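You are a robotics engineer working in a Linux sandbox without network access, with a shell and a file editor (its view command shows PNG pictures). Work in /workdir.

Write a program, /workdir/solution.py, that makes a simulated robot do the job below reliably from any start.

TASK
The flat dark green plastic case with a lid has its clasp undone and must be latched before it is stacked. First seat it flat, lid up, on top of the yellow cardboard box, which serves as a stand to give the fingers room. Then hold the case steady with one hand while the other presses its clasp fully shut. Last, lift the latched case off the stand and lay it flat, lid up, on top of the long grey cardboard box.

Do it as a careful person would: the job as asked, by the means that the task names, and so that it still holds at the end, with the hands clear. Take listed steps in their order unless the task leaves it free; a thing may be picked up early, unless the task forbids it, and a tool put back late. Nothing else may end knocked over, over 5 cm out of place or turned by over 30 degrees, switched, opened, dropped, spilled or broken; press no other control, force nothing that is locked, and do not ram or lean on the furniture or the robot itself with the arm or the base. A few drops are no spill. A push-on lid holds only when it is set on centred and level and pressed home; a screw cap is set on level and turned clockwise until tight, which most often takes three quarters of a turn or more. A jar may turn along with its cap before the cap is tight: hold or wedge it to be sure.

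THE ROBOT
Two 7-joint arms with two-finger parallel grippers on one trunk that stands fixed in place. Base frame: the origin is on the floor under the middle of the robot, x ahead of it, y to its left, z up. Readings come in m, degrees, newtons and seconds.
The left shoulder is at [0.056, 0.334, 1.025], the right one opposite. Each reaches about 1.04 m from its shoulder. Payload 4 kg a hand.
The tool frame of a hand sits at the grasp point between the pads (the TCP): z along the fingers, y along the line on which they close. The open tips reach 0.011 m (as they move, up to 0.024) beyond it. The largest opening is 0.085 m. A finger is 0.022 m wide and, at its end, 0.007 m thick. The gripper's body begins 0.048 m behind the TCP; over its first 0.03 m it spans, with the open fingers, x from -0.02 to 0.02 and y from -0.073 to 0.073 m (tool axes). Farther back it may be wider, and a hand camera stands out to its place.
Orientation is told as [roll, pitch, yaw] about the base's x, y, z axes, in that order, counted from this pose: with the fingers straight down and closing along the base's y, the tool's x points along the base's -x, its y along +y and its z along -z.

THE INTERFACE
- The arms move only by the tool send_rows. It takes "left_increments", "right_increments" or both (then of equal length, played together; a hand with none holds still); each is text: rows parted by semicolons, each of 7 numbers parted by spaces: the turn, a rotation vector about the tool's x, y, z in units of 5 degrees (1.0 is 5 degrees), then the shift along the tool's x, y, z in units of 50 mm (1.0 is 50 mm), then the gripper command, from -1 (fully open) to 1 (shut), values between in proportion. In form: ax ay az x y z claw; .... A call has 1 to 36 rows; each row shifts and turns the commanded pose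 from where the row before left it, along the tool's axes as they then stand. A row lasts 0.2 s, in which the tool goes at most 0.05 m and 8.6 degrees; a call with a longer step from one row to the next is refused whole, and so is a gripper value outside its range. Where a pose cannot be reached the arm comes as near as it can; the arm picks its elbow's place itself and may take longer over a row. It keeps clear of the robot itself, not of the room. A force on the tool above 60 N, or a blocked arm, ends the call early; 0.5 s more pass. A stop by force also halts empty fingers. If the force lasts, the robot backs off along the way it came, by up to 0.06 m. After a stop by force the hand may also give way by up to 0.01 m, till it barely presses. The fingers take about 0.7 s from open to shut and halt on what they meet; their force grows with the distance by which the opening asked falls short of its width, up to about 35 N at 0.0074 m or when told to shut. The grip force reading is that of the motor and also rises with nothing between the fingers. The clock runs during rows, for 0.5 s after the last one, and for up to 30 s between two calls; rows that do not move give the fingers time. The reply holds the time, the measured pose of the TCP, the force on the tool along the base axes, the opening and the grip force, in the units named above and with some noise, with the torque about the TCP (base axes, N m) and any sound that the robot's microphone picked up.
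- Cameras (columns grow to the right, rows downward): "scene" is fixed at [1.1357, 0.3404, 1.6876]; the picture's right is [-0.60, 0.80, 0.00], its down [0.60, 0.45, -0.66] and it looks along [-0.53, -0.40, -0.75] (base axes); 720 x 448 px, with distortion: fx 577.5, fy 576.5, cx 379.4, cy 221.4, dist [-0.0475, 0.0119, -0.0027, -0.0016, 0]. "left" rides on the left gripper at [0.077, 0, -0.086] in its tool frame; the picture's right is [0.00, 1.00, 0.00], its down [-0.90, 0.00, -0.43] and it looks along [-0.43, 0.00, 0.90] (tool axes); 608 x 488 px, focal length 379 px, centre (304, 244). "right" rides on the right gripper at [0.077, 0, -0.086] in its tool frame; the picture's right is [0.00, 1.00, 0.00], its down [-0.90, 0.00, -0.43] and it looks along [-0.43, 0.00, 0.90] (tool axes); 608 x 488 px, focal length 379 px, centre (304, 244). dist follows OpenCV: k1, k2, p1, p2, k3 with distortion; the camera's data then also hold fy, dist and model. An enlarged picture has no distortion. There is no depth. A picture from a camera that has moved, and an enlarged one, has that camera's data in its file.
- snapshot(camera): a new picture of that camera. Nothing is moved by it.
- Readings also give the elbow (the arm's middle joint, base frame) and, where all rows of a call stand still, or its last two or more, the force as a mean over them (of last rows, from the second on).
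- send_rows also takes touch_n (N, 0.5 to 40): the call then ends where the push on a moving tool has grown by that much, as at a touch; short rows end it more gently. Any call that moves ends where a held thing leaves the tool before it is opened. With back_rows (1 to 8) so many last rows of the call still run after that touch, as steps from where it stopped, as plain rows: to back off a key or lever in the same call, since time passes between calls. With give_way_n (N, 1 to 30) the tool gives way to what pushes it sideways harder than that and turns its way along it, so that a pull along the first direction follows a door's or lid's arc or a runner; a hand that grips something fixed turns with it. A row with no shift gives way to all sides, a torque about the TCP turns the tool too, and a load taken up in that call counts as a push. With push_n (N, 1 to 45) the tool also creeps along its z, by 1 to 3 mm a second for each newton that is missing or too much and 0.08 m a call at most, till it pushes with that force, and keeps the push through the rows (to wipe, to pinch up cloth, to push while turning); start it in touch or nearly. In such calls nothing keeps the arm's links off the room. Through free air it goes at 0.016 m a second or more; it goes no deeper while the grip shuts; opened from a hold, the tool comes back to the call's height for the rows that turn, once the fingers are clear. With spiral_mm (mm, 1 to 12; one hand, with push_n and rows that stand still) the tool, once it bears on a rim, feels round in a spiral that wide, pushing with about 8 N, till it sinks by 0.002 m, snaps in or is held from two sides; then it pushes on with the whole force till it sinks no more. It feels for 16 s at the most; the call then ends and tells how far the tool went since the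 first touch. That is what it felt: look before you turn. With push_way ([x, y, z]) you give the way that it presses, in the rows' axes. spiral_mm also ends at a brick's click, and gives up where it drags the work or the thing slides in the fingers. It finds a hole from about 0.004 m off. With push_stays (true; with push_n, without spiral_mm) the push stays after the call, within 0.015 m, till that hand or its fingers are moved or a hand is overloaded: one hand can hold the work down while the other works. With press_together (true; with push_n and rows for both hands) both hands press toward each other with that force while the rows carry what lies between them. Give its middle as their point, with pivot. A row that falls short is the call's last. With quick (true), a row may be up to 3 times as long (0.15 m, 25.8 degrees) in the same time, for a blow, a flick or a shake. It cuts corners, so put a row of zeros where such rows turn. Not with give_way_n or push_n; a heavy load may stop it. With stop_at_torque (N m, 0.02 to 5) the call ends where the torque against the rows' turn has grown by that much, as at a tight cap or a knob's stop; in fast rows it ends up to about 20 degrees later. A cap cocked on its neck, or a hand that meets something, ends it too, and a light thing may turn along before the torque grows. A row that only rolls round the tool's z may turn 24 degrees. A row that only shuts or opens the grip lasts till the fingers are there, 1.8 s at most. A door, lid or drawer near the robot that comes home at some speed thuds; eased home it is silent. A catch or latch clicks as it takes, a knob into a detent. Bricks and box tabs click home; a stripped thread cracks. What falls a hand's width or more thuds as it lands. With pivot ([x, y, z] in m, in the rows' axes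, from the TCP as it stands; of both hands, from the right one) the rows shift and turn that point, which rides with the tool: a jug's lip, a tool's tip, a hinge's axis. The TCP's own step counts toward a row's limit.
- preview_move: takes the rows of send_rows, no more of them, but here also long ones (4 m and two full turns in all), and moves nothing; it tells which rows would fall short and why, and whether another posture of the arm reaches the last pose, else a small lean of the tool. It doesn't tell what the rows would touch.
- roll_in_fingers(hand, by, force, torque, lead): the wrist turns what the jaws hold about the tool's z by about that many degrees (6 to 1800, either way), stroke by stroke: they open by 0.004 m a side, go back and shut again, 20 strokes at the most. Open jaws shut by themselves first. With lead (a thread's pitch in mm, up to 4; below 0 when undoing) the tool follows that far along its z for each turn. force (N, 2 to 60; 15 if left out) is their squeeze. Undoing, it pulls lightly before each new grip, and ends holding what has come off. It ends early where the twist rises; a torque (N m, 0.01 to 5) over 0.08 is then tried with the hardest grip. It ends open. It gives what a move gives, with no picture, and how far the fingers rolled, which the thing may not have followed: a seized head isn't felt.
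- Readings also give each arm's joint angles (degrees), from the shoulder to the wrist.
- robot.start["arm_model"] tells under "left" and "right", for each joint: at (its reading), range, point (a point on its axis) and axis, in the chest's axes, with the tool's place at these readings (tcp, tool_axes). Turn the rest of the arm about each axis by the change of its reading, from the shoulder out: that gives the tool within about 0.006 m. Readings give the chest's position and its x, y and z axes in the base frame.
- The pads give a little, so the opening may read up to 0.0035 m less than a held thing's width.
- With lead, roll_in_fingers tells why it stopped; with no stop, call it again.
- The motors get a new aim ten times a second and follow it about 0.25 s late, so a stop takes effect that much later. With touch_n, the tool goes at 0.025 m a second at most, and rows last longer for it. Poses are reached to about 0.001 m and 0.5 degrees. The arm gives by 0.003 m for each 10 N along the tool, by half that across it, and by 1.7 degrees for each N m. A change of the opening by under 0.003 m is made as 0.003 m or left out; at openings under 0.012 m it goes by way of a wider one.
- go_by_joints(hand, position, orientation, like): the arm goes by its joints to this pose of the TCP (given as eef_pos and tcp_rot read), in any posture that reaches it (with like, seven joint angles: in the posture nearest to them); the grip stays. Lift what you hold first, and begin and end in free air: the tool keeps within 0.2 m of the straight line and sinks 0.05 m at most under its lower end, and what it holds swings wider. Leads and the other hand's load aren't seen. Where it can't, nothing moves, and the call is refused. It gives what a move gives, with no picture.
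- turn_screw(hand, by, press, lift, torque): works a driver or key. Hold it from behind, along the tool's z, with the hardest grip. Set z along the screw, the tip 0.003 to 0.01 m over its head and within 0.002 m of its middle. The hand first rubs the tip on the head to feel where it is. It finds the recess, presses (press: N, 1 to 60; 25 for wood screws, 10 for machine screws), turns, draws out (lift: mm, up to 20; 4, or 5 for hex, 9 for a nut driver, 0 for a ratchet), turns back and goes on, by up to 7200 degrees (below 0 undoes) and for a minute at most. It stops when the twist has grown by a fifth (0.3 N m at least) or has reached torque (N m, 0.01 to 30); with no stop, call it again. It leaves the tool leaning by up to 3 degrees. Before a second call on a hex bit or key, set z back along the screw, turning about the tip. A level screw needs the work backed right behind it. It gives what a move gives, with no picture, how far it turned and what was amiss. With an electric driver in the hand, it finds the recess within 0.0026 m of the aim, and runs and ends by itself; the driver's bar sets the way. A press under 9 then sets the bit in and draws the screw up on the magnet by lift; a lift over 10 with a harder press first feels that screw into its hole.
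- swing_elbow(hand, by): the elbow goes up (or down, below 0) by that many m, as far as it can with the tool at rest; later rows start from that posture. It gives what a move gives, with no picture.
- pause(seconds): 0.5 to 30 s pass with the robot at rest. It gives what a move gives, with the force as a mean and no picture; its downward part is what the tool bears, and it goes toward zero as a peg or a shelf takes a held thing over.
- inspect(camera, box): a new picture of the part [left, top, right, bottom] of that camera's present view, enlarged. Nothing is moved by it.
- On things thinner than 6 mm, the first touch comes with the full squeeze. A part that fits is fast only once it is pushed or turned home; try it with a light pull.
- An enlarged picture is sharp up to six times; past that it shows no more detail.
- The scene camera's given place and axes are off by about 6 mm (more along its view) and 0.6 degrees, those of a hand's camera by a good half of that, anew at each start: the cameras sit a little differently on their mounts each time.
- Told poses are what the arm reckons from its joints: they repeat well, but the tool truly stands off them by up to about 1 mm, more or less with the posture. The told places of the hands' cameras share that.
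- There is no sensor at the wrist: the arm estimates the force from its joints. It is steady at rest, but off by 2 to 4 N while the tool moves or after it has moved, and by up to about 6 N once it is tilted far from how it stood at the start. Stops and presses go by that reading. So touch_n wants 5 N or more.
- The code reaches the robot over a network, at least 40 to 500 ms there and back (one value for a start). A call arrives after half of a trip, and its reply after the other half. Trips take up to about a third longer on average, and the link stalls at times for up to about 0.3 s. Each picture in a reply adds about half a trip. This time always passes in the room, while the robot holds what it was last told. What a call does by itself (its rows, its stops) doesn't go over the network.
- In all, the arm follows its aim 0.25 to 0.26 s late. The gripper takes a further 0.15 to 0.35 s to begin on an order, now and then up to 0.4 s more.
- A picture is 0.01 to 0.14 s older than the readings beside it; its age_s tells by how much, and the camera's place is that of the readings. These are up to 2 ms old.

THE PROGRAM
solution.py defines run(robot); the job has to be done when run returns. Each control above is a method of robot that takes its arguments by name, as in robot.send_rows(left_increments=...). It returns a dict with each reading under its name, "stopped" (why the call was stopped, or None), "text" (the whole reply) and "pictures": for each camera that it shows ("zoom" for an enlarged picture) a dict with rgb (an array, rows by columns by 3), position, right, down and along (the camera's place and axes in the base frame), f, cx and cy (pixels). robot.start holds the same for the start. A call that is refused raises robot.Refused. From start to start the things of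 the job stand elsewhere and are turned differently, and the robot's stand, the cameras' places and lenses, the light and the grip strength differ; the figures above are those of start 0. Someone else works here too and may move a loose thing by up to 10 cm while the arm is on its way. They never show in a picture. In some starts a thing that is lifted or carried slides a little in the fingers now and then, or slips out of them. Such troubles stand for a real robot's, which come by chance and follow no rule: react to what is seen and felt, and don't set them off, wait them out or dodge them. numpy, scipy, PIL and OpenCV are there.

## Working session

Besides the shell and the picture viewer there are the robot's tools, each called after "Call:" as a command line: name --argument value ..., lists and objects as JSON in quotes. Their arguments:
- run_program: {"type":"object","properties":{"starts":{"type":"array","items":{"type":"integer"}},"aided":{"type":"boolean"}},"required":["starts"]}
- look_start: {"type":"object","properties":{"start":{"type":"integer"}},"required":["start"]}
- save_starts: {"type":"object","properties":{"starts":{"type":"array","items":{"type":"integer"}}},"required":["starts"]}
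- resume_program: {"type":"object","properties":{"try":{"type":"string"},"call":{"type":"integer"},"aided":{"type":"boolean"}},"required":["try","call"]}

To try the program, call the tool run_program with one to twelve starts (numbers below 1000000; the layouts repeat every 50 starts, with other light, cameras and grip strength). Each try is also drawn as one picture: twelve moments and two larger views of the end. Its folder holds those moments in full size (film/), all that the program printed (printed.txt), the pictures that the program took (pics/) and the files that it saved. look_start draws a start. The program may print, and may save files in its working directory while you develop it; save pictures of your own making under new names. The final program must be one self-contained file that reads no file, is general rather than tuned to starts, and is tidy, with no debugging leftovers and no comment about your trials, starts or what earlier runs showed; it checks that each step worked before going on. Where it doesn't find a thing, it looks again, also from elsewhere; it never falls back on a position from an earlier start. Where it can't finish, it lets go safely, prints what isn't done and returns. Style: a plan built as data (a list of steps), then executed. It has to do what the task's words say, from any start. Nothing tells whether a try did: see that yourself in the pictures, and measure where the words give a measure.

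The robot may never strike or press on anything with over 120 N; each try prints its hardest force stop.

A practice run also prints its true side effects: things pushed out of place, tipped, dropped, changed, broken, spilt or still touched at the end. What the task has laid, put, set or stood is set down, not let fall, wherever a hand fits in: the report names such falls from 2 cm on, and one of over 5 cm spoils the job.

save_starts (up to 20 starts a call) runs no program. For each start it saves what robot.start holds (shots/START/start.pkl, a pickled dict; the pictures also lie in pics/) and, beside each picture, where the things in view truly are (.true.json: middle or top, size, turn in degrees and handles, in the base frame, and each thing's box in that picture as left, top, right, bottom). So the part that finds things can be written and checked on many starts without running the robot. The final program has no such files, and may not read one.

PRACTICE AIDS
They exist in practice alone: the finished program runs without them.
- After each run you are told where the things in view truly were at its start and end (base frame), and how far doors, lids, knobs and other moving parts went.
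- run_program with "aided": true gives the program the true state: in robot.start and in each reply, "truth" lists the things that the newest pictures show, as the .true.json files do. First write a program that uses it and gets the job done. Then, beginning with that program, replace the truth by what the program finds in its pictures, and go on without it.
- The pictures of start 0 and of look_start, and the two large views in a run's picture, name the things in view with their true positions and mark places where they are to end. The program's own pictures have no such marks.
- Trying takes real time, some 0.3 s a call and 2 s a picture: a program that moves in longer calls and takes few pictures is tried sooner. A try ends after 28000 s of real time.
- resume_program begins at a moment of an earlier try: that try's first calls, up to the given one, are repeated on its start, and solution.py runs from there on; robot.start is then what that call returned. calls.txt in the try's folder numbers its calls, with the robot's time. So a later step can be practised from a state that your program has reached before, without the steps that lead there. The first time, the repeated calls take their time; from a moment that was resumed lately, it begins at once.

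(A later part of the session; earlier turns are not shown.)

```bash
cd /workdir && cat src/d_view.py src/e_find.py src/f_sight.py
```

```text
# ---------------------------------------------------------------- pictures

# Blocks that enclose a hand, in its tool frame: (x from, to, y from, to, z from, to).
HAND_BLOCKS = [(-0.023, 0.023, -0.076, 0.076, -0.10, -0.045), (-0.046, 0.046, -0.046, 0.046, -0.36, -0.07),
               (-0.058, 0.105, -0.024, 0.024, -0.12, -0.07), (0.0, 0.088, -0.05, 0.05, -0.17, -0.13)]
WOOD = np.float32([5.2, 0.18, 0.39])  # tones of bare wood in neutral light
CORNERS = np.array([(i, j, k) for i in (0, 1) for j in (0, 1) for k in (0, 1)])
EDGES = [(a, a | bit) for a in range(8) for bit in (1, 2, 4) if not a & bit]


def block_corners(block):
    low, high = np.array(block[::2]), np.array(block[1::2])
    return low + CORNERS * (high - low)


def corners_of(thing, margin=0.0):
    (a, b), height = thing.half + margin, SIZES[thing.name][2]
    return thing.to_base(block_corners((-a, a, -b, b, -margin, height + margin)))


def robot_outline(hands, camera="left"):
    """Convex point sets that enclose what a hand's camera may see of the robot."""
    parts = []
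    for hand in ("left", "right"):
        position, axes = hands.pose(hand)
        inner = hands.opening(hand) / 2
        tip = 0.026 - 0.013 * (2 * inner / WIDE) ** 2
        blocks = []
        for side in (-1, 1):
            blocks.append((-0.013, 0.013, side * (inner - 0.002), side * (inner + 0.017), tip - 0.045, tip))
            blocks.append((-0.022, 0.022, side * (inner - 0.006), side * (inner + 0.034), -0.07, tip - 0.042))
        if camera != hand:
            blocks += HAND_BLOCKS
            joints = (position - WRIST_TO_TCP * axes[:, 2], hands.reading[hand + "_elbow"], SHOULDERS[hand])
            knobs = [joint + 0.06 * np.vstack([np.eye(3), -np.eye(3), 1.16 * (CORNERS - 0.5)]) for joint in joints]
            parts += [np.vstack(knobs[:2]), np.vstack(knobs[1:])]
        parts += [position + block_corners(block) @ axes.T for block in blocks]
    return parts


class View:
    """One picture with its camera. Colours are told as logarithms, counted from the bench's colour."""

    def __init__(self, picture, robot_parts, mount_error=None):
        self.camera = picture
        self.set_mount_error(np.zeros(6) if mount_error is None else mount_error)
        self.slack = 4.5 if mount_error is None else 2.5  # pixels by which an edge may lie off
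        self.rgb = picture["rgb"].astype(np.float32)
        self.clear = self.clear_of(robot_parts, np.ones(self.rgb.shape[:2], np.float32))
        self.tones = tones_of(cv2.GaussianBlur(self.rgb, (0, 0), 0.9)) - self.bench_tone()
        self.shares = {}

    def set_mount_error(self, error):
        """Shifts (m) and turns (radians) the camera in its own axes, away from where it is told to be."""
        axes = np.column_stack([self.camera[key] for key in ("right", "down", "along")])
        self.position = self.camera["position"] + axes @ error[:3]
        self.axes = axes @ Rotation.from_rotvec(error[3:]).as_matrix()

    def bench_tone(self):
        """The commonest colour of the worktop; its hue is taken where it is not burnt out."""
        x, y = np.meshgrid(np.arange(0.55, 1.0, 0.004), np.arange(-0.7, 0.7, 0.004))
        pixels = self.project(np.stack([x, y, np.full_like(x, BENCH_Z)], -1))
        rgb = sample(self.rgb, pixels)[sample(self.clear, pixels) > 0.99]
        tones = tones_of(rgb)
        wooden = (np.abs(tones - WOOD) < (0.6, 0.16, 0.24)).all(1)
        if wooden.sum() < 200:
            return WOOD
        brightness = np.quantile(tones[wooden, 0], 0.6)
        unburnt = tones[wooden & (rgb.max(1) <= max(238, np.quantile(rgb[wooden].max(1), 0.15)))]
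        hue = np.median(unburnt[unburnt[:, 0] > np.quantile(unburnt[:, 0], 0.3), 1:], axis=0)
        return np.float32([brightness, *hue])

    def project(self, points):
        local = (points - self.position) @ self.axes
        x, y = np.moveaxis(local[..., :2] / np.maximum(local[..., 2:], 0.005), -1, 0)
        if self.camera.get("dist") is not None:
            k1, k2, p1, p2, k3 = self.camera["dist"]
            r = np.minimum(x * x + y * y, 1.5)
            gain = 1 + r * (k1 + r * (k2 + r * k3))
            x, y = x * gain + 2 * p1 * x * y + p2 * (r + 2 * x * x), y * gain + 2 * p2 * x * y + p1 * (r + 2 * y * y)
        c = self.camera
        return np.stack([c["cx"] + c["f"] * x, c["cy"] + c.get("fy", c["f"]) * y], -1) - 0.5

    def clear_of(self, parts, clear=None):
        """A map that is 0 where the robot or one of these convex parts covers the picture."""
        clear = (self.clear if clear is None else clear).copy()
        for points in parts:
            if ((points - self.position) @ self.axes[:, 2]).max() > 0.02:
                pixels = np.clip(self.project(points), -5000, 5000)
                cv2.fillConvexPoly(clear, cv2.convexHull(np.int32(pixels.round())), 0.0)
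        return clear


def tones_of(rgb):
    """Brightness, redness and yellowness."""
    return np.log(rgb + 4) @ np.array([[1 / 3, 1, 0.5], [1 / 3, -1, 0.5], [1 / 3, 0, -1]], np.float32)


def sample(image, pixels):
    """The image at these pixels, 0 outside it."""
    flat = pixels.reshape(-1, pixels.shape[-2], 2).astype(np.float32)
    return cv2.remap(image, flat, None, cv2.INTER_LINEAR).reshape(pixels.shape[:-1] + image.shape[2:])


# ---------------------------------------------------------------- finding the things

# Brightness, redness and yellowness against the bench, each with its spread.
PALETTE = {
    "bench": ((-0.05, 0.01, 0.01), (0.25, 0.04, 0.06)),
    "floor": ((-0.40, -0.17, -0.42), (0.45, 0.06, 0.08)),
    "yellow top": ((-0.25, 0.05, 0.68), (0.20, 0.06, 0.15)),
    "yellow side": ((-0.90, 0.15, 0.95), (0.35, 0.08, 0.25)),
    "grey top": ((-0.13, -0.085, -0.20), (0.20, 0.05, 0.055)),
    "grey side": ((-0.72, 0.00, -0.06), (0.25, 0.055, 0.085)),
    "brown top": ((-0.18, 0.055, 0.19), (0.22, 0.04, 0.05)),
    "brown side": ((-0.78, 0.14, 0.32), (0.27, 0.05, 0.075)),
    "case top green": ((-0.85, -0.23, -0.13), (0.25, 0.06, 0.075)),
    "case top label": ((-1.05, -0.08, -0.22), (0.25, 0.05, 0.07)),
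    "case side": ((-1.45, -0.18, -0.04), (0.35, 0.09, 0.11)),
    "tub top": ((-1.00, -0.63, 0.22), (0.35, 0.12, 0.16)),
}
OTHER_COLOURS = 3.0  # weight of all that is not in the palette
WORK_AREA = (0.44, 1.0, -0.86, 0.56)
GRID = 0.004
GLIMPSE = 0.12  # the least share of its edges by which a thing is known again
ROUNDING = {"case": 0.0012, "tub": 0.002}


def colour_share(view, part):
    """For each pixel, how likely it shows a part whose name begins so."""
    if not view.shares:
        densities = {name: np.exp(-0.5 * (((view.tones - np.float32(mean)) / np.float32(spread)) ** 2).sum(-1))
                     / np.float32(np.prod(spread)) for name, (mean, spread) in PALETTE.items()}
        densities["bench"] += 5000 * (view.rgb[..., 1] > 236)  # burnt out
        total = sum(densities.values()) + OTHER_COLOURS
        view.shares = {name: density / total for name, density in densities.items()}
    return sum(share for name, share in view.shares.items() if name.startswith(part))


def plan_pixels(view, xs, ys, z):
    x, y = np.meshgrid(xs, ys, indexing="ij")
    return view.project(np.stack([x, y, np.full_like(x, z)], -1))


def footprint_map(view, clear, name, xs, ys, foot):
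    """On the plan: 1 where the picture has the thing's colour at all its heights, below 0 where it has another."""
    fit = (2 * colour_share(view, name) - 1) * clear
    layers = [sample(fit, plan_pixels(view, xs, ys, foot + level * SIZES[name][2])) for level in (1.0, 0.55, 0.1)]
    return cv2.morphologyEx(0.8 * np.min(layers, 0) + 0.2 * np.mean(layers, 0), cv2.MORPH_CLOSE, np.ones((3, 3)))


def edge_map(view, clear, xs, ys, z):
    """On the plan at height z: the picture's edges, as complex numbers of twice the angle of their normal."""
    halves = [np.repeat(values, 2) + np.tile([-GRID / 4, GRID / 4], len(values)) for values in (xs, ys)]
    pixels = plan_pixels(view, *halves, z)
    along_x, along_y = np.gradient(sample(view.tones, pixels), axis=(0, 1))
    edges = ((along_x + 1j * along_y) ** 2).sum(-1)
    edges *= (cv2.erode(sample(clear, pixels), np.ones((3, 3))) > 0.99) / (np.abs(edges) + 0.006)
    return edges.reshape(len(xs), 2, len(ys), 2).mean((1, 3))


def candidates(view, clear, name, foot, area, count):
    """Distinct places where the thing fits the colours and edges of the picture, the best first."""
    reach = int(np.linalg.norm(SIZES[name][:2]) / 2 / GRID) + 4
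    xs, ys = (np.arange(low - reach * GRID, high + reach * GRID + 1e-6, GRID) for low, high in (area[:2], area[2:]))
    footprint = footprint_map(view, clear, name, xs, ys, foot)
    edges = edge_map(view, clear, xs, ys, foot + SIZES[name][2])
    offsets = np.stack(np.meshgrid(*[GRID * np.arange(-reach, reach + 1)] * 2, indexing="ij"), -1)
    yaws, scores = np.arange(-90.0, 90.0, 3.0), []
    for yaw in yaws:
        depths = np.array(SIZES[name][:2]) / 2 - np.abs(turned(offsets, -yaw))
        depth = depths.min(-1)
        inside = np.clip(depth / GRID + 0.5, 0, 1)
        ring = (depth < -0.004) & (depth > -0.016)
        rim = np.clip(1 - np.abs(depth) / GRID, 0, 1) * np.sign(depths[..., 1] - depths[..., 0])
        terms = ((footprint, inside, 1.0), (np.maximum(footprint, 0), ring, -1.0),
                 ((edges * np.exp(-2j * np.radians(yaw))).real, rim, 1.0))
        scores.append(sum(cv2.matchTemplate(np.float32(field), np.float32(weight * shape / np.abs(shape).sum()), cv2.TM_CCORR)
                          for field, shape, weight in terms))
    scores, found = np.array(scores), []
    for _ in range(count):
        k, i, j = np.unravel_index(np.argmax(scores), scores.shape)
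        found.append(Thing(name, xs[i + reach], ys[j + reach], yaws[k], foot))
        scores[np.abs(wrap(yaws - yaws[k], 180)) < 14, max(0, i - 5):i + 6, max(0, j - 5):j + 6] = -np.inf
    return found


def edge_points(view, thing):
    """Points on those edges of the thing that show in the picture, and the edges' directions."""
    corners = corners_of(thing, -ROUNDING.get(thing.name, 0.0))
    local = np.append(turned(view.position[:2] - thing.xy, -thing.yaw), view.position[2] - thing.foot)
    facing = np.array([local < (*-thing.half, 0), local > (*thing.half, SIZES[thing.name][2])])
    points, ways = [], []
    for a, b in EDGES:
        faces = sum(int(facing[CORNERS[a, axis], axis]) for axis in range(3) if CORNERS[a, axis] == CORNERS[b, axis])
        sharp = thing.name not in ROUNDING
        if (faces == 1 and (sharp or CORNERS[a, 2] == CORNERS[b, 2])) or (faces == 2 and sharp):
            length = np.linalg.norm(corners[b] - corners[a])
            way = (corners[b] - corners[a]) / length
            along = np.arange(0.006, length - 0.005, 0.0025)
            points.append(corners[a] + along[:, None] * way)
            ways.append(np.tile(way, (len(along), 1)))
    return np.vstack(points), np.vstack(ways)


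class Outline:
    """The picture's contrast on short strips across a thing's edges."""
    ACROSS = np.arange(-24, 24.01, 0.25)

    def __init__(self, view, clear, thing, blur=0.8):
        self.points, ways = edge_points(view, thing)
        self.pixels = view.project(self.points)
        tangent = view.project(self.points + 0.001 * ways) - self.pixels
        self.normals = tangent[:, ::-1] * (1, -1) / (np.linalg.norm(tangent, axis=1, keepdims=True) + 1e-9)
        strips = self.pixels[:, None] + self.ACROSS[:, None] * self.normals[:, None]
        profile = cv2.GaussianBlur(sample(view.rgb, strips), (0, 0), sigmaX=4 * blur, sigmaY=1.0)
        self.seen = cv2.erode(sample(clear, strips), np.ones((1, 17), np.uint8)) > 0.99
        self.slope = np.linalg.norm(np.gradient(profile, 0.25, axis=1), axis=-1) * self.seen
        self.contrast = self.slope / (profile.mean(-1) + 40)

    def hits(self, slack):
        """Which points have an edge of the picture within so many pixels, and its offset."""
        near = np.flatnonzero(np.abs(self.ACROSS) <= slack + 0.5)
        peak = near[np.argmax(self.slope[:, near], axis=1)]
        offsets = self.ACROSS[peak]
        return (self.contrast[np.arange(len(peak)), peak] > 0.03) & (np.abs(offsets) <= slack), offsets


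def fit_edges(view, clear, thing, rough=False):
    """Moves the thing till its edges lie on those of the picture."""
    steps = np.stack(np.meshgrid(*[np.arange(-7, 8)] * 3), -1).reshape(-1, 3)
    for shift, turn, blur in [(0.0026, 1.2, 2.0)] * rough + [(0.0011, 0.6, 1.3), (0.0003, 0.2, 0.8)]:
        outline = Outline(view, clear, thing, blur)
        strength = np.where(outline.seen, outline.contrast / (outline.contrast + 0.08), 0.15)
        motions = ([shift, 0, 0], [0, shift, 0], np.radians(turn) * np.cross(UP, outline.points - [*thing.xy, 0]))
        effects = [((view.project(outline.points + motion) - outline.pixels) * outline.normals).sum(1) for motion in motions]
        index = np.clip(np.rint((steps @ effects + 24) * 4), 0, len(outline.ACROSS) - 1).astype(int)
        best = steps[np.argmax(strength[np.arange(len(strength)), index].sum(1) - 0.03 * np.abs(steps).sum(1))]
        thing = replace(thing, x=thing.x + best[0] * shift, y=thing.y + best[1] * shift, yaw=thing.yaw + best[2] * turn)
    return thing


class Match:
    """How well a picture bears out a thing's pose."""

    def __init__(self, view, clear, thing):
        self.view, self.clear, self.thing = view, clear, thing
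        outline = Outline(view, clear, thing)
        in_view = outline.seen[:, len(outline.ACROSS) // 2]
        within = (1 - view.clear_of([corners_of(thing, -0.003)], np.ones_like(clear))) * clear
        self.seen = in_view.mean()
        self.agreement = (outline.hits(view.slack)[0] & in_view).sum() / max(1, in_view.sum())
        self.colour = (colour_share(view, thing.name) * within).sum() / (within.sum() + 20)
        self.merit = self.seen * (2.5 * self.agreement - 1.5) * min(1.0, self.colour / 0.6) - (self.colour < 0.25)

    @property
    def plausible(self):
        return self.seen >= GLIMPSE and self.agreement >= 0.7 and self.colour >= 0.4

    @property
    def certain(self):
        return self.plausible and self.seen >= 0.48 and (self.agreement >= 0.85 or self.thing.name in ROUNDING)


def find(view, clear, name, foot, area):
    """The best match of the thing in the area."""
    matches = []
    for guess in candidates(view, clear, name, foot, area, 4):
        for rough in (False, True):
            matches.append(Match(view, clear, fit_edges(view, clear, guess, rough)))
            if matches[-1].merit > 0.75:
                return matches[-1]
    return max(matches, key=lambda match: match.merit)


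def with_clasp_side(match, known):
    """The case turned the right way round: seen from the clasp, its lid is bare on the left and labelled on the right."""
    view, case = match.view, match.thing
    bare = (colour_share(view, "case top green") - colour_share(view, "case top label")) * match.clear
    x, y = np.meshgrid(np.linspace(-0.03, 0.03, 9), np.linspace(0.040, 0.066, 7))
    left, right = (sample(bare, view.project(case.to_base(np.stack([x, end * y, np.full_like(x, 0.04)], -1)))).mean()
                   for end in (1, -1))
    as_before = 0.0 if known is None else 0.7 * np.cos(np.radians(case.yaw - known.yaw))
    return replace(case, yaw=wrap(case.yaw + (0 if left - right + as_before > 0 else 180)))


def clasp_sticks_out(view, case):
    """True if the place of the open clasp's tip is in view and has the case's colour."""
    x, y = np.meshgrid(np.linspace(-0.019, -0.013, 5), np.linspace(-0.007, 0.007, 7))
    pixels = view.project(case.to_base(CLASP_PIVOT + np.stack([x, y, 0.36 * x], -1)))
    clear = sample(view.clear_of([corners_of(case, 0.002)]), pixels) > 0.99
    return clear.mean() > 0.3 and sample(colour_share(view, "case"), pixels)[clear].mean() > 0.35


def fit_mount(matches):
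    """The camera's error on its mount that makes several views of unmoved things agree, and the things' poses."""
    first = {match.thing.name: match.thing for match in matches}
    spread = np.array([0.0022, 0.0022, 0.0045, 0.0035, 0.0035, 0.005])

    def things_at(values):
        changes = values[6:].reshape(-1, 3) * (0.001, 0.001, 0.5)
        return {name: replace(thing, x=thing.x + dx, y=thing.y + dy, yaw=thing.yaw + turn)
                for (name, thing), (dx, dy, turn) in zip(first.items(), changes)}

    def marks_of(match, thing, slack):
        outline = Outline(match.view, match.clear, thing)
        good, offsets = outline.hits(slack)
        own_points = (outline.points[good] - [*thing.xy, thing.foot]) @ turn_z(thing.yaw)
        return own_points, (outline.pixels + offsets[:, None] * outline.normals)[good], outline.normals[good]

    def misfits(values, marks):
        things, parts = things_at(values), [values[:6]]
        for match, (own_points, pixels, normals) in zip(matches, marks):
            match.view.set_mount_error(values[:6] * spread)
            miss = ((match.view.project(things[match.thing.name].to_base(own_points)) - pixels) * normals).sum(1)
            parts.append(0.15 * np.arcsinh(2 * miss))
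        return np.concatenate(parts)

    values = np.zeros(6 + 3 * len(first))
    guesses = [replace(match.thing, yaw=first[match.thing.name].yaw + wrap(match.thing.yaw - first[match.thing.name].yaw, 180))
               for match in matches]
    for slack in (5.0, 3.0, 2.0):
        marks = [marks_of(match, guess, slack) for match, guess in zip(matches, guesses)]
        values = least_squares(misfits, values, args=(marks,)).x
        guesses = [things_at(values)[match.thing.name] for match in matches]
    return values[:6] * spread, things_at(values)


# ---------------------------------------------------------------- keeping track of the things

# Sides from which the left camera looks at a place: heading and downward angle of its view.
OUTLOOKS = [(-55, 60), (-35, 66), (-68, 50)]
STRETCHES = [(0.74, 0.21), (0.72, -0.34)]
CLASP_BLOCK = (-0.078, -0.050, -0.016, 0.016, 0.015, 0.042)
SEEN, HIDDEN, LOST = "seen", "hidden", "lost"


def eye_pose(xy, outlook=OUTLOOKS[0]):
    """Pose of the left hand that shows this place; a far one is seen at a flatter angle."""
    for further in np.arange(0.0, 4.1, 0.5):
        heading, dip = outlook[0] + (-65 - outlook[0]) * further / 4, outlook[1] - 6 * further
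        axes = leaning_axes(heading, 90 - dip + CAMERA_LEAN + 4)
        along = np.append(turned([np.cos(np.radians(dip)), 0], heading), -np.sin(np.radians(dip)))
        position = np.append(xy, BENCH_Z + 0.07) - (0.43 + 0.05 * further) * along - axes @ CAMERA_MOUNT
        if wrist_span("left", position, axes) < 0.67:
            break
    return position, axes


def around(thing, by):
    return thing.x - by, thing.x + by, thing.y - by, thing.y + by


def has_moved(thing, before, by, turn):
    return np.linalg.norm(thing.xy - before.xy) > by or abs(wrap(thing.yaw - before.yaw, 180)) > turn


class Sight:
    """What is known of the things, kept up to date from the left hand's camera."""

    def __init__(self, robot, hands):
        self.robot, self.hands = robot, hands
        self.things = {}
        self.mount_error = None
        self.matches = []  # gathered till the camera is calibrated

    @property
    def obstacles(self):
        return [thing for thing in self.things.values() if thing.name != "case"]

    def view(self):
        picture = self.robot.snapshot(camera="left")["pictures"]["left"]
        return View(picture, robot_outline(self.hands), self.mount_error)

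    def view_of(self, xy, outlook=OUTLOOKS[0]):
        position, axes = eye_pose(xy, outlook)
        if np.linalg.norm(position - self.hands.pose("left")[0]) > 0.02:
            self.hands.move("left", position, axes=axes)
        return self.view()

    def clear_for(self, view, name, foot):
        """Where neither the robot nor another thing hides this one."""
        own, parts = self.things.get(name), []
        for other in self.things.values():
            above = other.foot > foot + SIZES[name][2] - 0.01
            before = own is not None and other.top > foot + 0.01 and (
                np.linalg.norm(other.xy - view.position[:2]) < np.linalg.norm(own.xy - view.position[:2]))
            if other is not own and (above or before):
                parts.append(corners_of(other, 0.003))
                if other.name == "case":
                    parts.append(other.to_base(block_corners(CLASP_BLOCK)))
        return view.clear_of(parts)

    def spot(self, view, name, foot=BENCH_Z, area=None):
        """Looks for the thing in the view where it was, then in the area or else around there."""
        clear, known, found = self.clear_for(view, name, foot), self.things.get(name), []
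        if known is not None:
            found.append(Match(view, clear, fit_edges(view, clear, replace(known, foot=foot))))
            if found[0].seen < GLIMPSE and area is None:
                return HIDDEN
            area = area or around(known, 0.14)
        if not found or not found[0].plausible or found[0].agreement < 0.85:
            found.append(find(view, clear, name, foot, area or WORK_AREA))
        best = max(found, key=lambda match: match.merit if match.certain else -np.inf)
        if best.certain:
            self.things[name] = with_clasp_side(best, known) if name == "case" else best.thing
            if self.mount_error is None:
                self.matches.append(best)
            return SEEN
        return SEEN if known is not None and found[0].plausible and name != "case" else LOST

    def spot_boxes(self, view):
        """Looks for all that stands on the bench. The brown box is first looked for under the case."""
        results = {name: self.spot(view, name) for name in ("yellow", "grey", "tub")}
        case = self.things.get("case")
        if "brown" in self.things:
            results["brown"] = self.spot(view, "brown")
        elif case is not None and case.foot > BENCH_Z and self.support_of(case) is None:
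            results["brown"] = self.spot(view, "brown", area=around(case, 0.07))
        return results

    def support_of(self, case):
        """The box on which the case's middle lies, if any."""
        boxes = [self.things[name] for name in BOXES if name in self.things and case.foot > BENCH_Z + 0.02]
        return next((box for box in boxes if box.inside_by(case.xy) > -0.012), None)

    def spot_lying_case(self, view, area=None):
        """Finds the case at rest, on a box or on the bench."""
        known = self.things.get("case")
        support = known and self.support_of(known)
        for foot in (support.top if support else BENCH_Z + SIZES["brown"][2], BENCH_Z):
            if self.spot(view, "case", foot, area) == SEEN:
                if support and foot == support.top and has_moved(self.things["case"], known, 0.015, 10):
                    self.follow_support(view, support, known)
                support = self.support_of(self.things["case"])
                return support is None or support.top == foot or self.spot(view, "case", support.top) == SEEN
        return False

    def follow_support(self, view, box, case_before):
        """The case lies elsewhere than it did: sees whether its box has stayed or gone along."""
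        case, clear = self.things["case"], self.clear_for(view, box.name, BENCH_Z)
        turn = case.yaw - case_before.yaw
        along = Thing(box.name, *(case.xy + turned(box.xy - case_before.xy, turn)), box.yaw + turn)
        matches = {guess: Match(view, clear, fit_edges(view, clear, guess)) for guess in (box, along)}
        self.things[box.name] = max(matches, key=lambda guess: matches[guess].seen * (matches[guess].agreement - 0.7))

    def search(self, name):
        """Looks for a thing at rest from several sides, then along the bench. Returns the view that showed it."""
        places = [self.things[name].xy] if name in self.things else []
        for xy in places + STRETCHES:
            for outlook in OUTLOOKS:
                view, area = self.view_of(xy, outlook), None if places and outlook == OUTLOOKS[0] else WORK_AREA
                if self.spot_lying_case(view, area) if name == "case" else self.spot(view, name, area=area) == SEEN:
                    return view
        raise Trouble(f"the {LABELS[name]} was not found")

    def calibrate(self):
        """Finds how the camera sits on its mount, from views all round its own axis."""
        case = self.things["case"]
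        axes = leaning_axes(-30, 33)
        position = np.append(case.xy, case.top) - 0.28 * axes[:, 2]
        for roll in (0, -95, -190):
            self.hands.move("left", position, axes=axes @ turn_z(roll))
            view = self.view()
            self.spot_lying_case(view)
            self.spot_boxes(view)
        self.hands.move("left", position, axes=axes @ turn_z(-95))
        self.hands.move("left", position, axes=axes)
        best = {match.thing.name: match.thing for match in sorted(self.matches, key=lambda match: match.merit)}
        matches = [match for match in self.matches if match.thing.name != "tub" and match.merit > 0.4
                   and not has_moved(match.thing, best[match.thing.name], 0.03, 6)]
        self.matches = []
        if len(matches) < 5:
            raise Trouble("too few views show the things well")
        error, things = fit_mount(matches)
        for match in matches:
            match.view.slack = 2.5
        if np.mean([Match(match.view, match.clear, things[match.thing.name]).agreement for match in matches]) < 0.8:
            raise Trouble("the views of the things do not agree")
        self.mount_error = error
        self.things.update({name: thing for name, thing in things.items() if name != "case"})
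```

```bash
cd /workdir && cat dev/t3.py dev/t4.py dev/log.py dev/r8.py dev/fault_deaf.py dev/truths.py; ls runs | tail -30
```

```text
import sys,time; sys.path.insert(0,'dev')
exec(open('src/a_base.py').read()+open('src/b_motion.py').read()+open('src/c_plan.py').read())
from truths import layout
print(len(GRIPS))
def info(c,g,B):
    tcp=c.xy+turned(g[:2],c.yaw); h=np.array(c.yaw+g[2])
    return f'g({g[0]*1e3:3.0f},{g[1]*1e3:3.0f},{g[2]:4.0f}) c{pad_cover(g)*100:3.0f} th{h:4.0f} gap{hand_gap(tcp,h,c.foot+.02,B)*1e3:3.0f} r{reach_cost(tcp,h):.1f}'
for i in range(30):
    L=layout(i,Thing); B=[L[n] for n in BOXES]; t=time.time()
    g,c=choose_grip(L['case'],B,carry_cost,L['yellow'])
    s,c2=choose_rest(L['yellow'],[L['grey'],L['brown']],g,True)
    h,c3=choose_grip(s,B,twist_cost)
    k,c4=choose_grip(s,B,carry_cost,L['grey'])
    e,c5=choose_rest(L['grey'],[L['yellow'],L['brown']],k,False)
    print(f'{i:2d}',info(L['case'],g,B),f'| psi{s.yaw:4.0f} m{L["yellow"].inside_by(s.xy)*1e3:3.0f} o{np.linalg.norm(s.xy-L["yellow"].xy)*1e3:3.0f}',info(s,g,B)[21:],'|',info(s,h,B),f'lev{(abs(h[1])-.004-.4*(h[0]+.058))*1e3:3.0f} |',info(s,k,B),f'| m{L["grey"].inside_by(e.xy)*1e3:3.0f} o{np.linalg.norm(e.xy-L["grey"].xy)*1e3:3.0f}',info(e,k,B)[21:],f'{time.time()-t:.0f}s')
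import sys,time; sys.path.insert(0,'dev')
exec(open('src/a_base.py').read()+open('src/b_motion.py').read()+open('src/c_plan.py').read())
from truths import layout
Ls=[layout(i,Thing) for i in range(30)]
R=[]
for L in Ls:
    o=L['case'].xy-[0.72,0.215]; y,g,b=L['yellow'],L['grey'],L['brown']
    R.append([*(y.xy-o),*(g.xy-o),gap(y.xy,y.yaw,y.half,g.xy,g.yaw,g.half),gap(y.xy,y.yaw,y.half,L['case'].xy,0,L['case'].half),np.linalg.norm(y.xy-g.xy),*o])
np.set_printoptions(precision=3,suppress=True); R=np.array(R); print(R.min(0)); print(R.max(0)); print(np.sort(R[:,4]))


# ---- dev logging
import pickle,time
NAMES={'chipboard screw box':'yellow','wire wool box':'grey','coach bolt box':'brown','spent battery tub':'tub'}
def true_things(rep):
    out={}
    for t in rep.get('truth',[]):
        if t['name'] in NAMES: out[NAMES[t['name']]]=Thing(NAMES[t['name']],*t['centre'][:2],t['yaw'])
        if t['name']=='green parts case':
            yaw=wrap(t['yaw']+90); out['case']=Thing('case',*(np.array(t['centre'][:2])+turned([0.001,0],yaw)),yaw,t['centre'][2]-0.015); out['tilt']=t['tilt']
    return out
LOG=[]; TRUE={}; ERR={}; LINES=[]
def say(*a): LINES.append(' '.join(map(str,a)))
def _view(self):
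    r=self.robot.snapshot(camera='left'); T=true_things(r); t=self.hands.reading['time_s']
    for n,x in T.items():
        if n in TRUE and n not in('case','tilt') and has_moved(x,TRUE[n],.005,3): print('TRUE MOVE',t,n,TRUE[n].xy,x.xy)
    if T.get('tilt',0)>2 and T['tilt']!=TRUE.get('tilt'): print('TILT',t,T['tilt'])
    TRUE.update(T); LOG.append(dict(t=t,pictures=r['pictures'],truth=r.get('truth',[]),things=dict((k,tuple(v.__dict__.values())) for k,v in self.things.items()),mount=self.mount_error,reading={k:v for k,v in self.hands.reading.items() if k not in('pictures','truth')}))
    say('view',len(LOG)-1,t)
    return View(r['pictures']['left'],robot_outline(self.hands),self.mount_error)
Sight.view=_view
_spot=Sight.spot
def spot(self,view,name,foot=BENCH_Z,area=None):
    old=self.things.get(name); t0=time.time(); r=_spot(self,view,name,foot,area); e=self.things.get(name); s=''
    if r==SEEN and name in TRUE:
        d=(np.linalg.norm(e.xy-TRUE[name].xy)*1e3,abs(wrap(e.yaw-TRUE[name].yaw,360 if name=='case' else 180))); s='err %.1f %.1f'%d
        if self.mount_error is not None: ERR.setdefault(name,[]).append(d)
    if r==SEEN and old and self.mount_error is not None and has_moved(e,old,.012 if name!='tub' else .04,6 if name!='tub' else 30): print('seen moved',LOG[-1]['t'],len(LOG)-1,name,old.xy.round(3),round(old.yaw),'->',e.xy.round(3),round(e.yaw))
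    if r==LOST and old and name=='case': print('lost',LOG[-1]['t'],len(LOG)-1,name,round(foot,3))
    say('  ',name,r,e and (e.xy.round(4),round(e.yaw,1),round(e.foot,3)),s,'%.1fs'%(time.time()-t0)); return r
Sight.spot=spot
def wrapf(name,fmt):
    f=globals()[name]
    def g(*a,**k):
        r=f(*a,**k); x=fmt(r,a)
        if x: say(name,x); NOTES.append(x)
        return r
    globals()[name]=g
NOTES=[]
import sys
wrapf('choose_grip',lambda r,a:'g%s c%.1f'%(np.round(r[0]*[1e3,1e3,1]).astype(int),r[1]))
wrapf('choose_rest',lambda r,a:'rest%.1f'%r[1] if sys._getframe(2).f_code.co_name=='put' else None)
wrapf('clasp_sticks_out',lambda r,a:f'tab {r}')
wrapf('fit_mount',lambda r,a:f'mount n{len(a[0])} {np.round(r[0][:3]*1e3,1)}')
_press=Job.press_clasp
def press(self,limit):
    r=_press(self,limit); NOTES.append('press %s'%r); return r
Job.press_clasp=press
_note=Hands.note
def note(self,r):
    _note(self,r)
    say('R',r['time_s'],r['right_eef_pos'],r['right_tcp_rot'],r['right_grip_width'],r['right_contact_force'],r['right_torque'],r['right_joint angles'],'L',r['left_eef_pos'],r['left_contact_force'],r['stopped'])
    if r['stopped'] and 'as much as was asked' not in r['stopped']: print('STOP',r['time_s'],r['stopped'][:100])
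    for l in r['text'].splitlines():
        if (l.startswith('heard') and 'click' not in l) or 'out of reach' in l: print(r['time_s'],l[:130])
Hands.note=note
_run=run
def run(robot):
    t0=time.process_time()
    try: _run(robot)
    finally:
        pickle.dump(LOG,open('looks.pkl','wb')); open('log.txt','w').write('\n'.join(LINES))
        print('; '.join(NOTES)); print(len(LOG),'views cpu %.0f'%(time.process_time()-t0),{k:tuple(np.max(v,0).round(1).tolist()) for k,v in ERR.items()})
import re,sys,glob,ast,numpy as np
for f in sorted(sum([glob.glob(f'runs/{a}*/log.txt') for a in sys.argv[1:]],[])):
    L=open(f).read().splitlines(); seqs=[]; cur=[]; g=''; yaw=0
    for l in L:
        if l.startswith('choose_grip'): g=l[12:]
        if l.startswith('   case seen'): yaw=float(re.findall(r'np.float64\((-?[\d.]+)\)',l)[0])
        if l.startswith('R '):
            v=[ast.literal_eval(x) for x in re.findall(r'\[[^\]]*\]',l)]
            if v[5][2]<0.995: cur.append((v[0],v[2],v[3],v[5],v[6])); continue
        if cur: seqs.append((g,yaw,cur)); cur=[]
    for g,yaw,s in seqs[:3]:
        a=np.radians(yaw); d=np.array([np.cos(a-.4636),np.sin(a-.4636),0]); n=np.array([np.cos(a),np.sin(a),0])
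        if len(s)<3: continue
        f0=np.array(s[1][4]); rel0=np.array(s[1][3])-s[1][0]
        print(f.split('/')[1],g,'yaw',round(yaw))
        print('   F',' '.join('%3.0f'%((f0-x[4])@d) for x in s[1:]))
        print('   mm',' '.join('%3.0f'%((np.array(x[3])-x[0]-rel0)@d*1e3) for x in s[1:]))
        print('   Tz',' '.join('%3.1f'%(x[2][2]-s[1][2][2]) for x in s[1:]))

_n2=Hands.note
def n2(self,r):
    _n2(self,r)
    if 'click' in self.heard: print('click at',r['time_s'],r['left_contact_force']); self.heard=''
Hands.note=n2
import json
def layout(i,Thing):
    th={}
    for c in ['scene','left','right']:
        for t in json.load(open(f'/workdir/shots/{i}/pics/000_{c}.true.json'))['things']: th.setdefault(t['name'],t)
    c=th['green parts case']['centre']; y=th['chipboard screw box']; g=th['wire wool box']
    return dict(case=Thing('case',c[0]+.001,c[1],0.,.915),yellow=Thing('yellow',*y['centre'][:2],y['yaw']),grey=Thing('grey',*g['centre'][:2],g['yaw']),brown=Thing('brown',c[0]-.039,c[1]+.02,90.))
019_start127
019_start128
019_start129
020_start112
021_start103
021_start104
021_start105
021_start106
021_start107
021_start108
021_start109
021_start112
022_start2016
022_start300014
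022_start41022
022_start5010
022_start70011
022_start900018
023_start2016
023_start300014
023_start41022
023_start5010
023_start70011
023_start900018
024_start166
024_start2016
024_start66
025_start105
025_start118
025_start2016
```

```bash
cd /workdir && python dev/t3.py; python dev/r8.py 025
```

```text
3782
 0 g(-32,-72,  15) c 86 th  15 gap 11 r0.0 | psi -40 m 33 o 30 th -25 gap 12 r0.0 | g( 36,-63,  90) c 98 th  50 gap 11 r0.0 lev 21 | g( 36,-66,  98) c 94 th  58 gap 11 r0.1 | m 38 o  4 th -35 gap 12 r0.0 7s
 1 g(-32,-72,  15) c 86 th  15 gap 11 r0.0 | psi -45 m 37 o 33 th -30 gap 11 r0.0 | g( 32,-66,  75) c 95 th  30 gap 11 r0.0 lev 26 | g(-36,-66,  82) c 94 th  38 gap 11 r0.0 | m 38 o  4 th  20 gap 12 r0.0 8s
 2 g(-32,-72,  15) c 86 th  15 gap 11 r0.0 | psi -50 m 38 o 32 th -35 gap 13 r0.0 | g( 36,-66,  98) c 94 th  48 gap 11 r0.0 lev 24 | g( 32,-66, 105) c 96 th  55 gap 10 r0.0 | m 39 o  6 th -35 gap 11 r0.1 7s
 3 g(-32,-72,  15) c 86 th  15 gap 11 r0.0 | psi -45 m 33 o 14 th -30 gap 10 r0.0 | g( 36,-63,  90) c 98 th  45 gap 13 r0.0 lev 21 | g( 32,-63,  82) c100 th  38 gap 12 r0.1 | m 35 o  8 th  55 gap 10 r0.0 9s
 4 g(-32,-72,   8) c 84 th   8 gap 10 r0.0 | psi -32 m 33 o 30 th -25 gap 13 r0.0 | g( 36,-63,  82) c 95 th  50 gap 12 r0.0 lev 21 | g( 36,-66,  98) c 94 th  65 gap 10 r0.4 | m 35 o  9 th -40 gap 12 r0.2 8s
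 5 g(-32,-72,  15) c 86 th  15 gap 11 r0.0 | psi -50 m 34 o 36 th -35 gap 19 r0.0 | g(-32,-63,  15) c 98 th -35 gap 12 r0.0 lev 49 | g(-36,-66,  45) c 90 th  -5 gap 17 r0.0 | m 34 o  8 th  55 gap 12 r0.0 8s
 6 g(-32,-72,  15) c 86 th  15 gap 11 r0.0 | psi -45 m 34 o 36 th -30 gap 11 r0.0 | g( 36,-60,  90) c 98 th  45 gap 11 r0.1 lev 18 | g( 16,-69,  98) c 90 th  52 gap 12 r0.0 | m 34 o  8 th  30 gap 14 r0.0 6s
 7 g(-32,-72,   0) c 83 th   0 gap  7 r0.0 | psi -35 m 33 o 14 th -35 gap 13 r0.0 | g( 28,-66,  75) c 96 th  40 gap 11 r0.0 lev 28 | g(-12,-69,  90) c 90 th  55 gap 11 r0.0 | m 35 o  8 th  45 gap 12 r0.0 2s
 8 g(-32,-72,  15) c 86 th  15 gap 11 r0.0 | psi -50 m 37 o 25 th -35 gap 10 r0.0 | g( 32,-66, 105) c 96 th  55 gap 13 r0.0 lev 26 | g( 28,-66, 105) c 96 th  55 gap 12 r0.0 | m 34 o  8 th -30 gap 10 r0.0 7s
 9 g(-32,-72,  15) c 86 th  15 gap 11 r0.0 | psi -35 m 37 o 33 th -20 gap 12 r0.0 | g( 32,-66,  75) c 95 th  40 gap 11 r0.0 lev 26 | g(-36,-66,  90) c 94 th  55 gap 12 r0.0 | m 38 o  4 th  35 gap 10 r0.0 7s
10 g(-32,-72,  15) c 86 th  15 gap 11 r0.0 | psi -30 m 33 o 27 th -15 gap 11 r0.0 | g( 36,-66,  75) c 88 th  45 gap 11 r0.0 lev 24 | g( 36,-66,  75) c 88 th  45 gap 11 r0.0 | m 39 o  4 th  50 gap 10 r0.0 5s
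11 g(-32,-72,  15) c 86 th  15 gap 11 r0.0 | psi -50 m 33 o 12 th -35 gap 19 r0.0 | g(-36,-57,  15) c 92 th -35 gap 10 r0.0 lev 44 | g(-36,-66,  45) c 90 th  -5 gap 18 r0.1 | m 39 o  4 th  30 gap 10 r0.0 9s
12 g(-32,-72,  15) c 86 th  15 gap 11 r0.0 | psi -35 m 34 o 36 th -20 gap 11 r0.0 | g( 36,-63,  90) c 98 th  55 gap 11 r0.0 lev 21 | g( 36,-63,  90) c 98 th  55 gap 11 r0.0 | m 35 o  8 th -45 gap 12 r0.4 7s
13 g(-32,-72,  15) c 86 th  15 gap 11 r0.0 | psi -35 m 37 o 33 th -20 gap 13 r0.0 | g( 32,-66,  75) c 95 th  40 gap 10 r0.0 lev 26 | g(-36,-66,  82) c 94 th  48 gap 12 r0.0 | m 39 o  4 th -30 gap 11 r0.0 9s
14 g(-32,-72,   8) c 84 th   8 gap 10 r0.0 | psi -42 m 33 o 27 th -35 gap 12 r0.0 | g( 20,-66,  90) c 96 th  48 gap 11 r0.0 lev 31 | g( 20,-66,  90) c 96 th  48 gap 11 r0.0 | m 34 o  8 th  40 gap 10 r0.0 4s
15 g(-32,-72,  15) c 86 th  15 gap 11 r0.0 | psi -50 m 33 o 12 th -35 gap 20 r0.0 | g(-32,-60,  90) c100 th  40 gap 10 r0.0 lev 46 | g(-32,-66,  68) c 96 th  18 gap 15 r0.0 | m 34 o  8 th  55 gap 11 r0.0 6s
16 g(-32,-72,  15) c 86 th  15 gap 11 r0.0 | psi -50 m 29 o 39 th -35 gap 12 r0.0 | g( 16,-66, 105) c 96 th  55 gap 10 r0.2 lev 32 | g(-36,-66,  30) c 90 th -20 gap 10 r0.0 | m 38 o  4 th  40 gap 12 r0.0 8s
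17 g(-32,-72,  15) c 86 th  15 gap 11 r0.0 | psi -40 m 33 o 12 th -25 gap 21 r0.0 | g(-36,-57,  15) c 92 th -25 gap 11 r0.0 lev 44 | g(-32,-66,  68) c 96 th  28 gap 16 r0.0 | m 34 o  8 th  40 gap 11 r0.0 9s
18 g(-32,-72,  15) c 86 th  15 gap 11 r0.0 | psi -50 m 38 o 32 th -35 gap 12 r0.0 | g( 32,-66, 105) c 96 th  55 gap 12 r0.0 lev 26 | g( 28,-66, 105) c 96 th  55 gap 11 r0.0 | m 35 o  8 th -35 gap 11 r0.0 9s
19 g(-32,-72,  15) c 86 th  15 gap 11 r0.0 | psi -35 m 37 o 33 th -20 gap 14 r0.0 | g( 32,-66,  75) c 95 th  40 gap 10 r0.0 lev 26 | g(-36,-66,  82) c 94 th  48 gap 12 r0.0 | m 38 o  4 th  30 gap 11 r0.0 6s
20 g(-32,-72,  15) c 86 th  15 gap 11 r0.0 | psi -50 m 33 o 12 th -35 gap 18 r0.0 | g(-36,-57,  15) c 92 th -35 gap  9 r0.0 lev 44 | g(-36,-66,  45) c 90 th  -5 gap 18 r0.0 | m 34 o  8 th  55 gap 11 r0.0 6s
21 g(-32,-72,  15) c 86 th  15 gap 11 r0.0 | psi -45 m 37 o  8 th -30 gap 10 r0.0 | g( 32,-66,  98) c 96 th  52 gap 11 r0.0 lev 26 | g( 28,-66,  98) c 96 th  52 gap 10 r0.0 | m 35 o  8 th   0 gap 12 r0.0 5s
22 g(-32,-72,  15) c 86 th  15 gap 11 r0.0 | psi -30 m 33 o 23 th -15 gap 10 r0.0 | g( 32,-63,  82) c100 th  52 gap 11 r0.0 lev 23 | g( 12,-69,  90) c 90 th  60 gap 11 r0.2 | m 34 o  8 th  25 gap 13 r0.0 7s
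23 g(-32,-72,  15) c 86 th  15 gap 11 r0.0 | psi -50 m 33 o 38 th -35 gap 23 r0.0 | g(-32,-57,   8) c 99 th -42 gap 10 r0.3 lev 43 | g(-36,-66,  38) c 90 th -12 gap 16 r0.0 | m 38 o  4 th  55 gap 11 r0.0 7s
24 g(-32,-72,  15) c 86 th  15 gap 11 r0.0 | psi -50 m 34 o 36 th -35 gap 15 r0.0 | g(-36,-60,  22) c 92 th -28 gap  9 r0.0 lev 47 | g(-36,-66,  45) c 90 th  -5 gap 16 r0.1 | m 35 o  8 th  55 gap 10 r0.0 7s
25 g(-32,-72,  15) c 86 th  15 gap 11 r0.0 | psi -45 m 37 o 33 th -30 gap 11 r0.0 | g( 36,-66,  90) c 94 th  45 gap 11 r0.0 lev 24 | g( 36,-66,  98) c 94 th  52 gap 10 r0.0 | m 38 o  4 th  20 gap 11 r0.0 6s
26 g(-32,-72,  15) c 86 th  15 gap 11 r0.0 | psi -50 m 33 o 38 th -35 gap 17 r0.0 | g( 32,-66, 105) c 96 th  55 gap  9 r0.0 lev 26 | g( 32,-66, 105) c 96 th  55 gap  9 r0.0 | m 39 o  4 th  40 gap 12 r0.0 6s
27 g(-32,-72,  15) c 86 th  15 gap 11 r0.0 | psi -50 m 33 o 30 th -35 gap 12 r0.0 | g( 36,-63,  90) c 98 th  40 gap 11 r0.0 lev 21 | g( 36,-63,  90) c 98 th  40 gap 11 r0.0 | m 34 o  8 th  30 gap 11 r0.0 10s
28 g(-32,-72,  15) c 86 th  15 gap 11 r0.0 | psi -55 m 33 o 12 th -40 gap 22 r0.2 | g( 32,-66,  98) c 96 th  42 gap 11 r0.0 lev 26 | g( 16,-66,  98) c 96 th  42 gap 11 r0.0 | m 35 o  8 th  45 gap 11 r0.0 8s
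29 g(-32,-72,  15) c 86 th  15 gap 11 r0.0 | psi -50 m 33 o 34 th -35 gap 12 r0.0 | g( 28,-66,  90) c 96 th  40 gap  9 r0.4 lev 28 | g(-36,-66,  52) c 90 th   2 gap 12 r0.0 | m 38 o  4 th -35 gap 12 r0.0 8s
025_start105 g[-32 -63  15] c0.9 yaw -50
   F   0   2   5   6   8  10  12  14  16  16  17  18  18  19  18  19  16  13  12  14  -3
   mm   0   1   2   3   5   6   7   9  11  14  17  20  23  28  33  37  43  52  59  60   3
   Tz 0.0 -0.3 -0.5 -0.6 -0.4 -0.5 -0.6 -0.4 -0.7 -0.8 -0.6 -0.7 -0.6 -0.8 -1.0 -1.0 -0.8 -0.9 -0.7 -0.7 -0.0
025_start105 g[-12 -66  75] c0.8 yaw -76
   F   0   1   4   7   8  11  13  15  16  19  21  24   0
   mm   0   3   4   5   5   6   6   7   7   8   8   9   0
   Tz 0.0 0.1 0.0 -0.6 -0.4 -0.6 -0.7 -0.6 -0.8 -1.0 -1.0 -0.9 -0.1
025_start105 g[-12 -66  75] c0.8 yaw -77
   F   0  -0   2   5   6   9  11  13  17  19  20  22  24  25  24  26  26  27   1  -0
   mm   0   4   4   5   6   6   7   7   8   8   9  10  10  12  19  20  20  20  20 -59
   Tz 0.0 0.2 -0.0 0.0 0.0 -0.0 -0.2 -0.3 -0.4 -0.4 -0.6 -0.6 -0.7 -0.7 -0.9 -0.9 -0.8 -0.7 0.0 0.0
025_start118 g[ 36 -66 105] c0.1 yaw -48
   F   0   2   4   6   9  12  14  14  17  20  23  -0
   mm   0   1   3   3   4   4   6   7   7   8   8   3
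   Tz 0.0 -0.0 -0.1 -0.2 -0.2 -0.2 -0.3 -0.3 -0.3 -0.3 -0.3 0.0
025_start118 g[ 36 -66 105] c0.1 yaw -48
   F   0   0  -0   3   5   9  11  15  16  19  21  24  24  28  29  31  33  -0
   mm   0   3   7   7   7   8   8   8   9  10  10  11  13  14  15  17  18   2
   Tz 0.0 -0.0 0.1 -0.1 -0.2 -0.2 -0.4 -0.4 -0.4 -0.4 -0.5 -0.5 -0.2 0.0 0.0 0.0 0.1 0.1
025_start118 g[ 36 -66 105] c0.1 yaw -56
   F   0   1   1   4   7  12  13  14  16  20  23  21  24  25  27  29  31  34  21  23  25  26  29  28  30  30  27  28  24  27   0
   mm   0   2   6   6   6   7   7   7   7   8   9   9  11  11  12  13  14  15  40  41  42  43  44  50  52  55  64  65  75  76  -1
   Tz 0.0 -0.1 -0.2 -0.2 -0.3 -0.3 -0.2 -0.3 -0.3 -0.3 -0.3 -0.3 -0.4 -0.4 -0.4 -0.4 -0.4 -0.3 -0.3 -0.4 -0.3 -0.3 -0.3 -0.4 -0.4 -0.3 -0.6 -0.5 -0.5 -0.5 -0.2
025_start2016 g[ 12 -66 105] c0.6 yaw -50
   F   0   1   3   6   8  10  12  15  18  20  20  24  -2
   mm   0   1   4   5   6   7   8  10  10  12  14  16   2
   Tz 0.0 -0.1 -0.3 -0.5 -0.4 -0.8 -0.2 -0.6 -0.7 -0.6 -0.7 -0.7 -0.1
025_start2016 g[ 12 -66 105] c0.6 yaw -51
   F   0   0   2   5   8  11  13  16  17  20  22  25  29  31  33   0
   mm   0   3   6   6   7   8   8   8  10  11  12  13  14  15  16   0
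   Tz 0.0 -0.2 -0.2 -0.3 -0.5 -0.4 -0.4 -0.8 -0.8 -0.7 -0.6 -0.7 -0.8 -0.7 -0.7 -0.1
025_start2016 g[ 12 -66 105] c0.6 yaw -54
   F   0   1   2   5   8  12  16  17  19  20  21  24  27  30  32  35  35  35  38  41  43   1
   mm   0   3   7   7   8   8   8   9  11  12  14  14  15  16  16  17  18  19  20  20  20   0
   Tz 0.0 0.0 0.1 0.2 -0.1 -0.4 -0.1 -0.2 -0.5 -0.3 -0.5 -0.8 -0.7 -0.8 -0.6 -0.8 -0.7 -0.8 -0.6 -0.5 -0.7 -0.1
```

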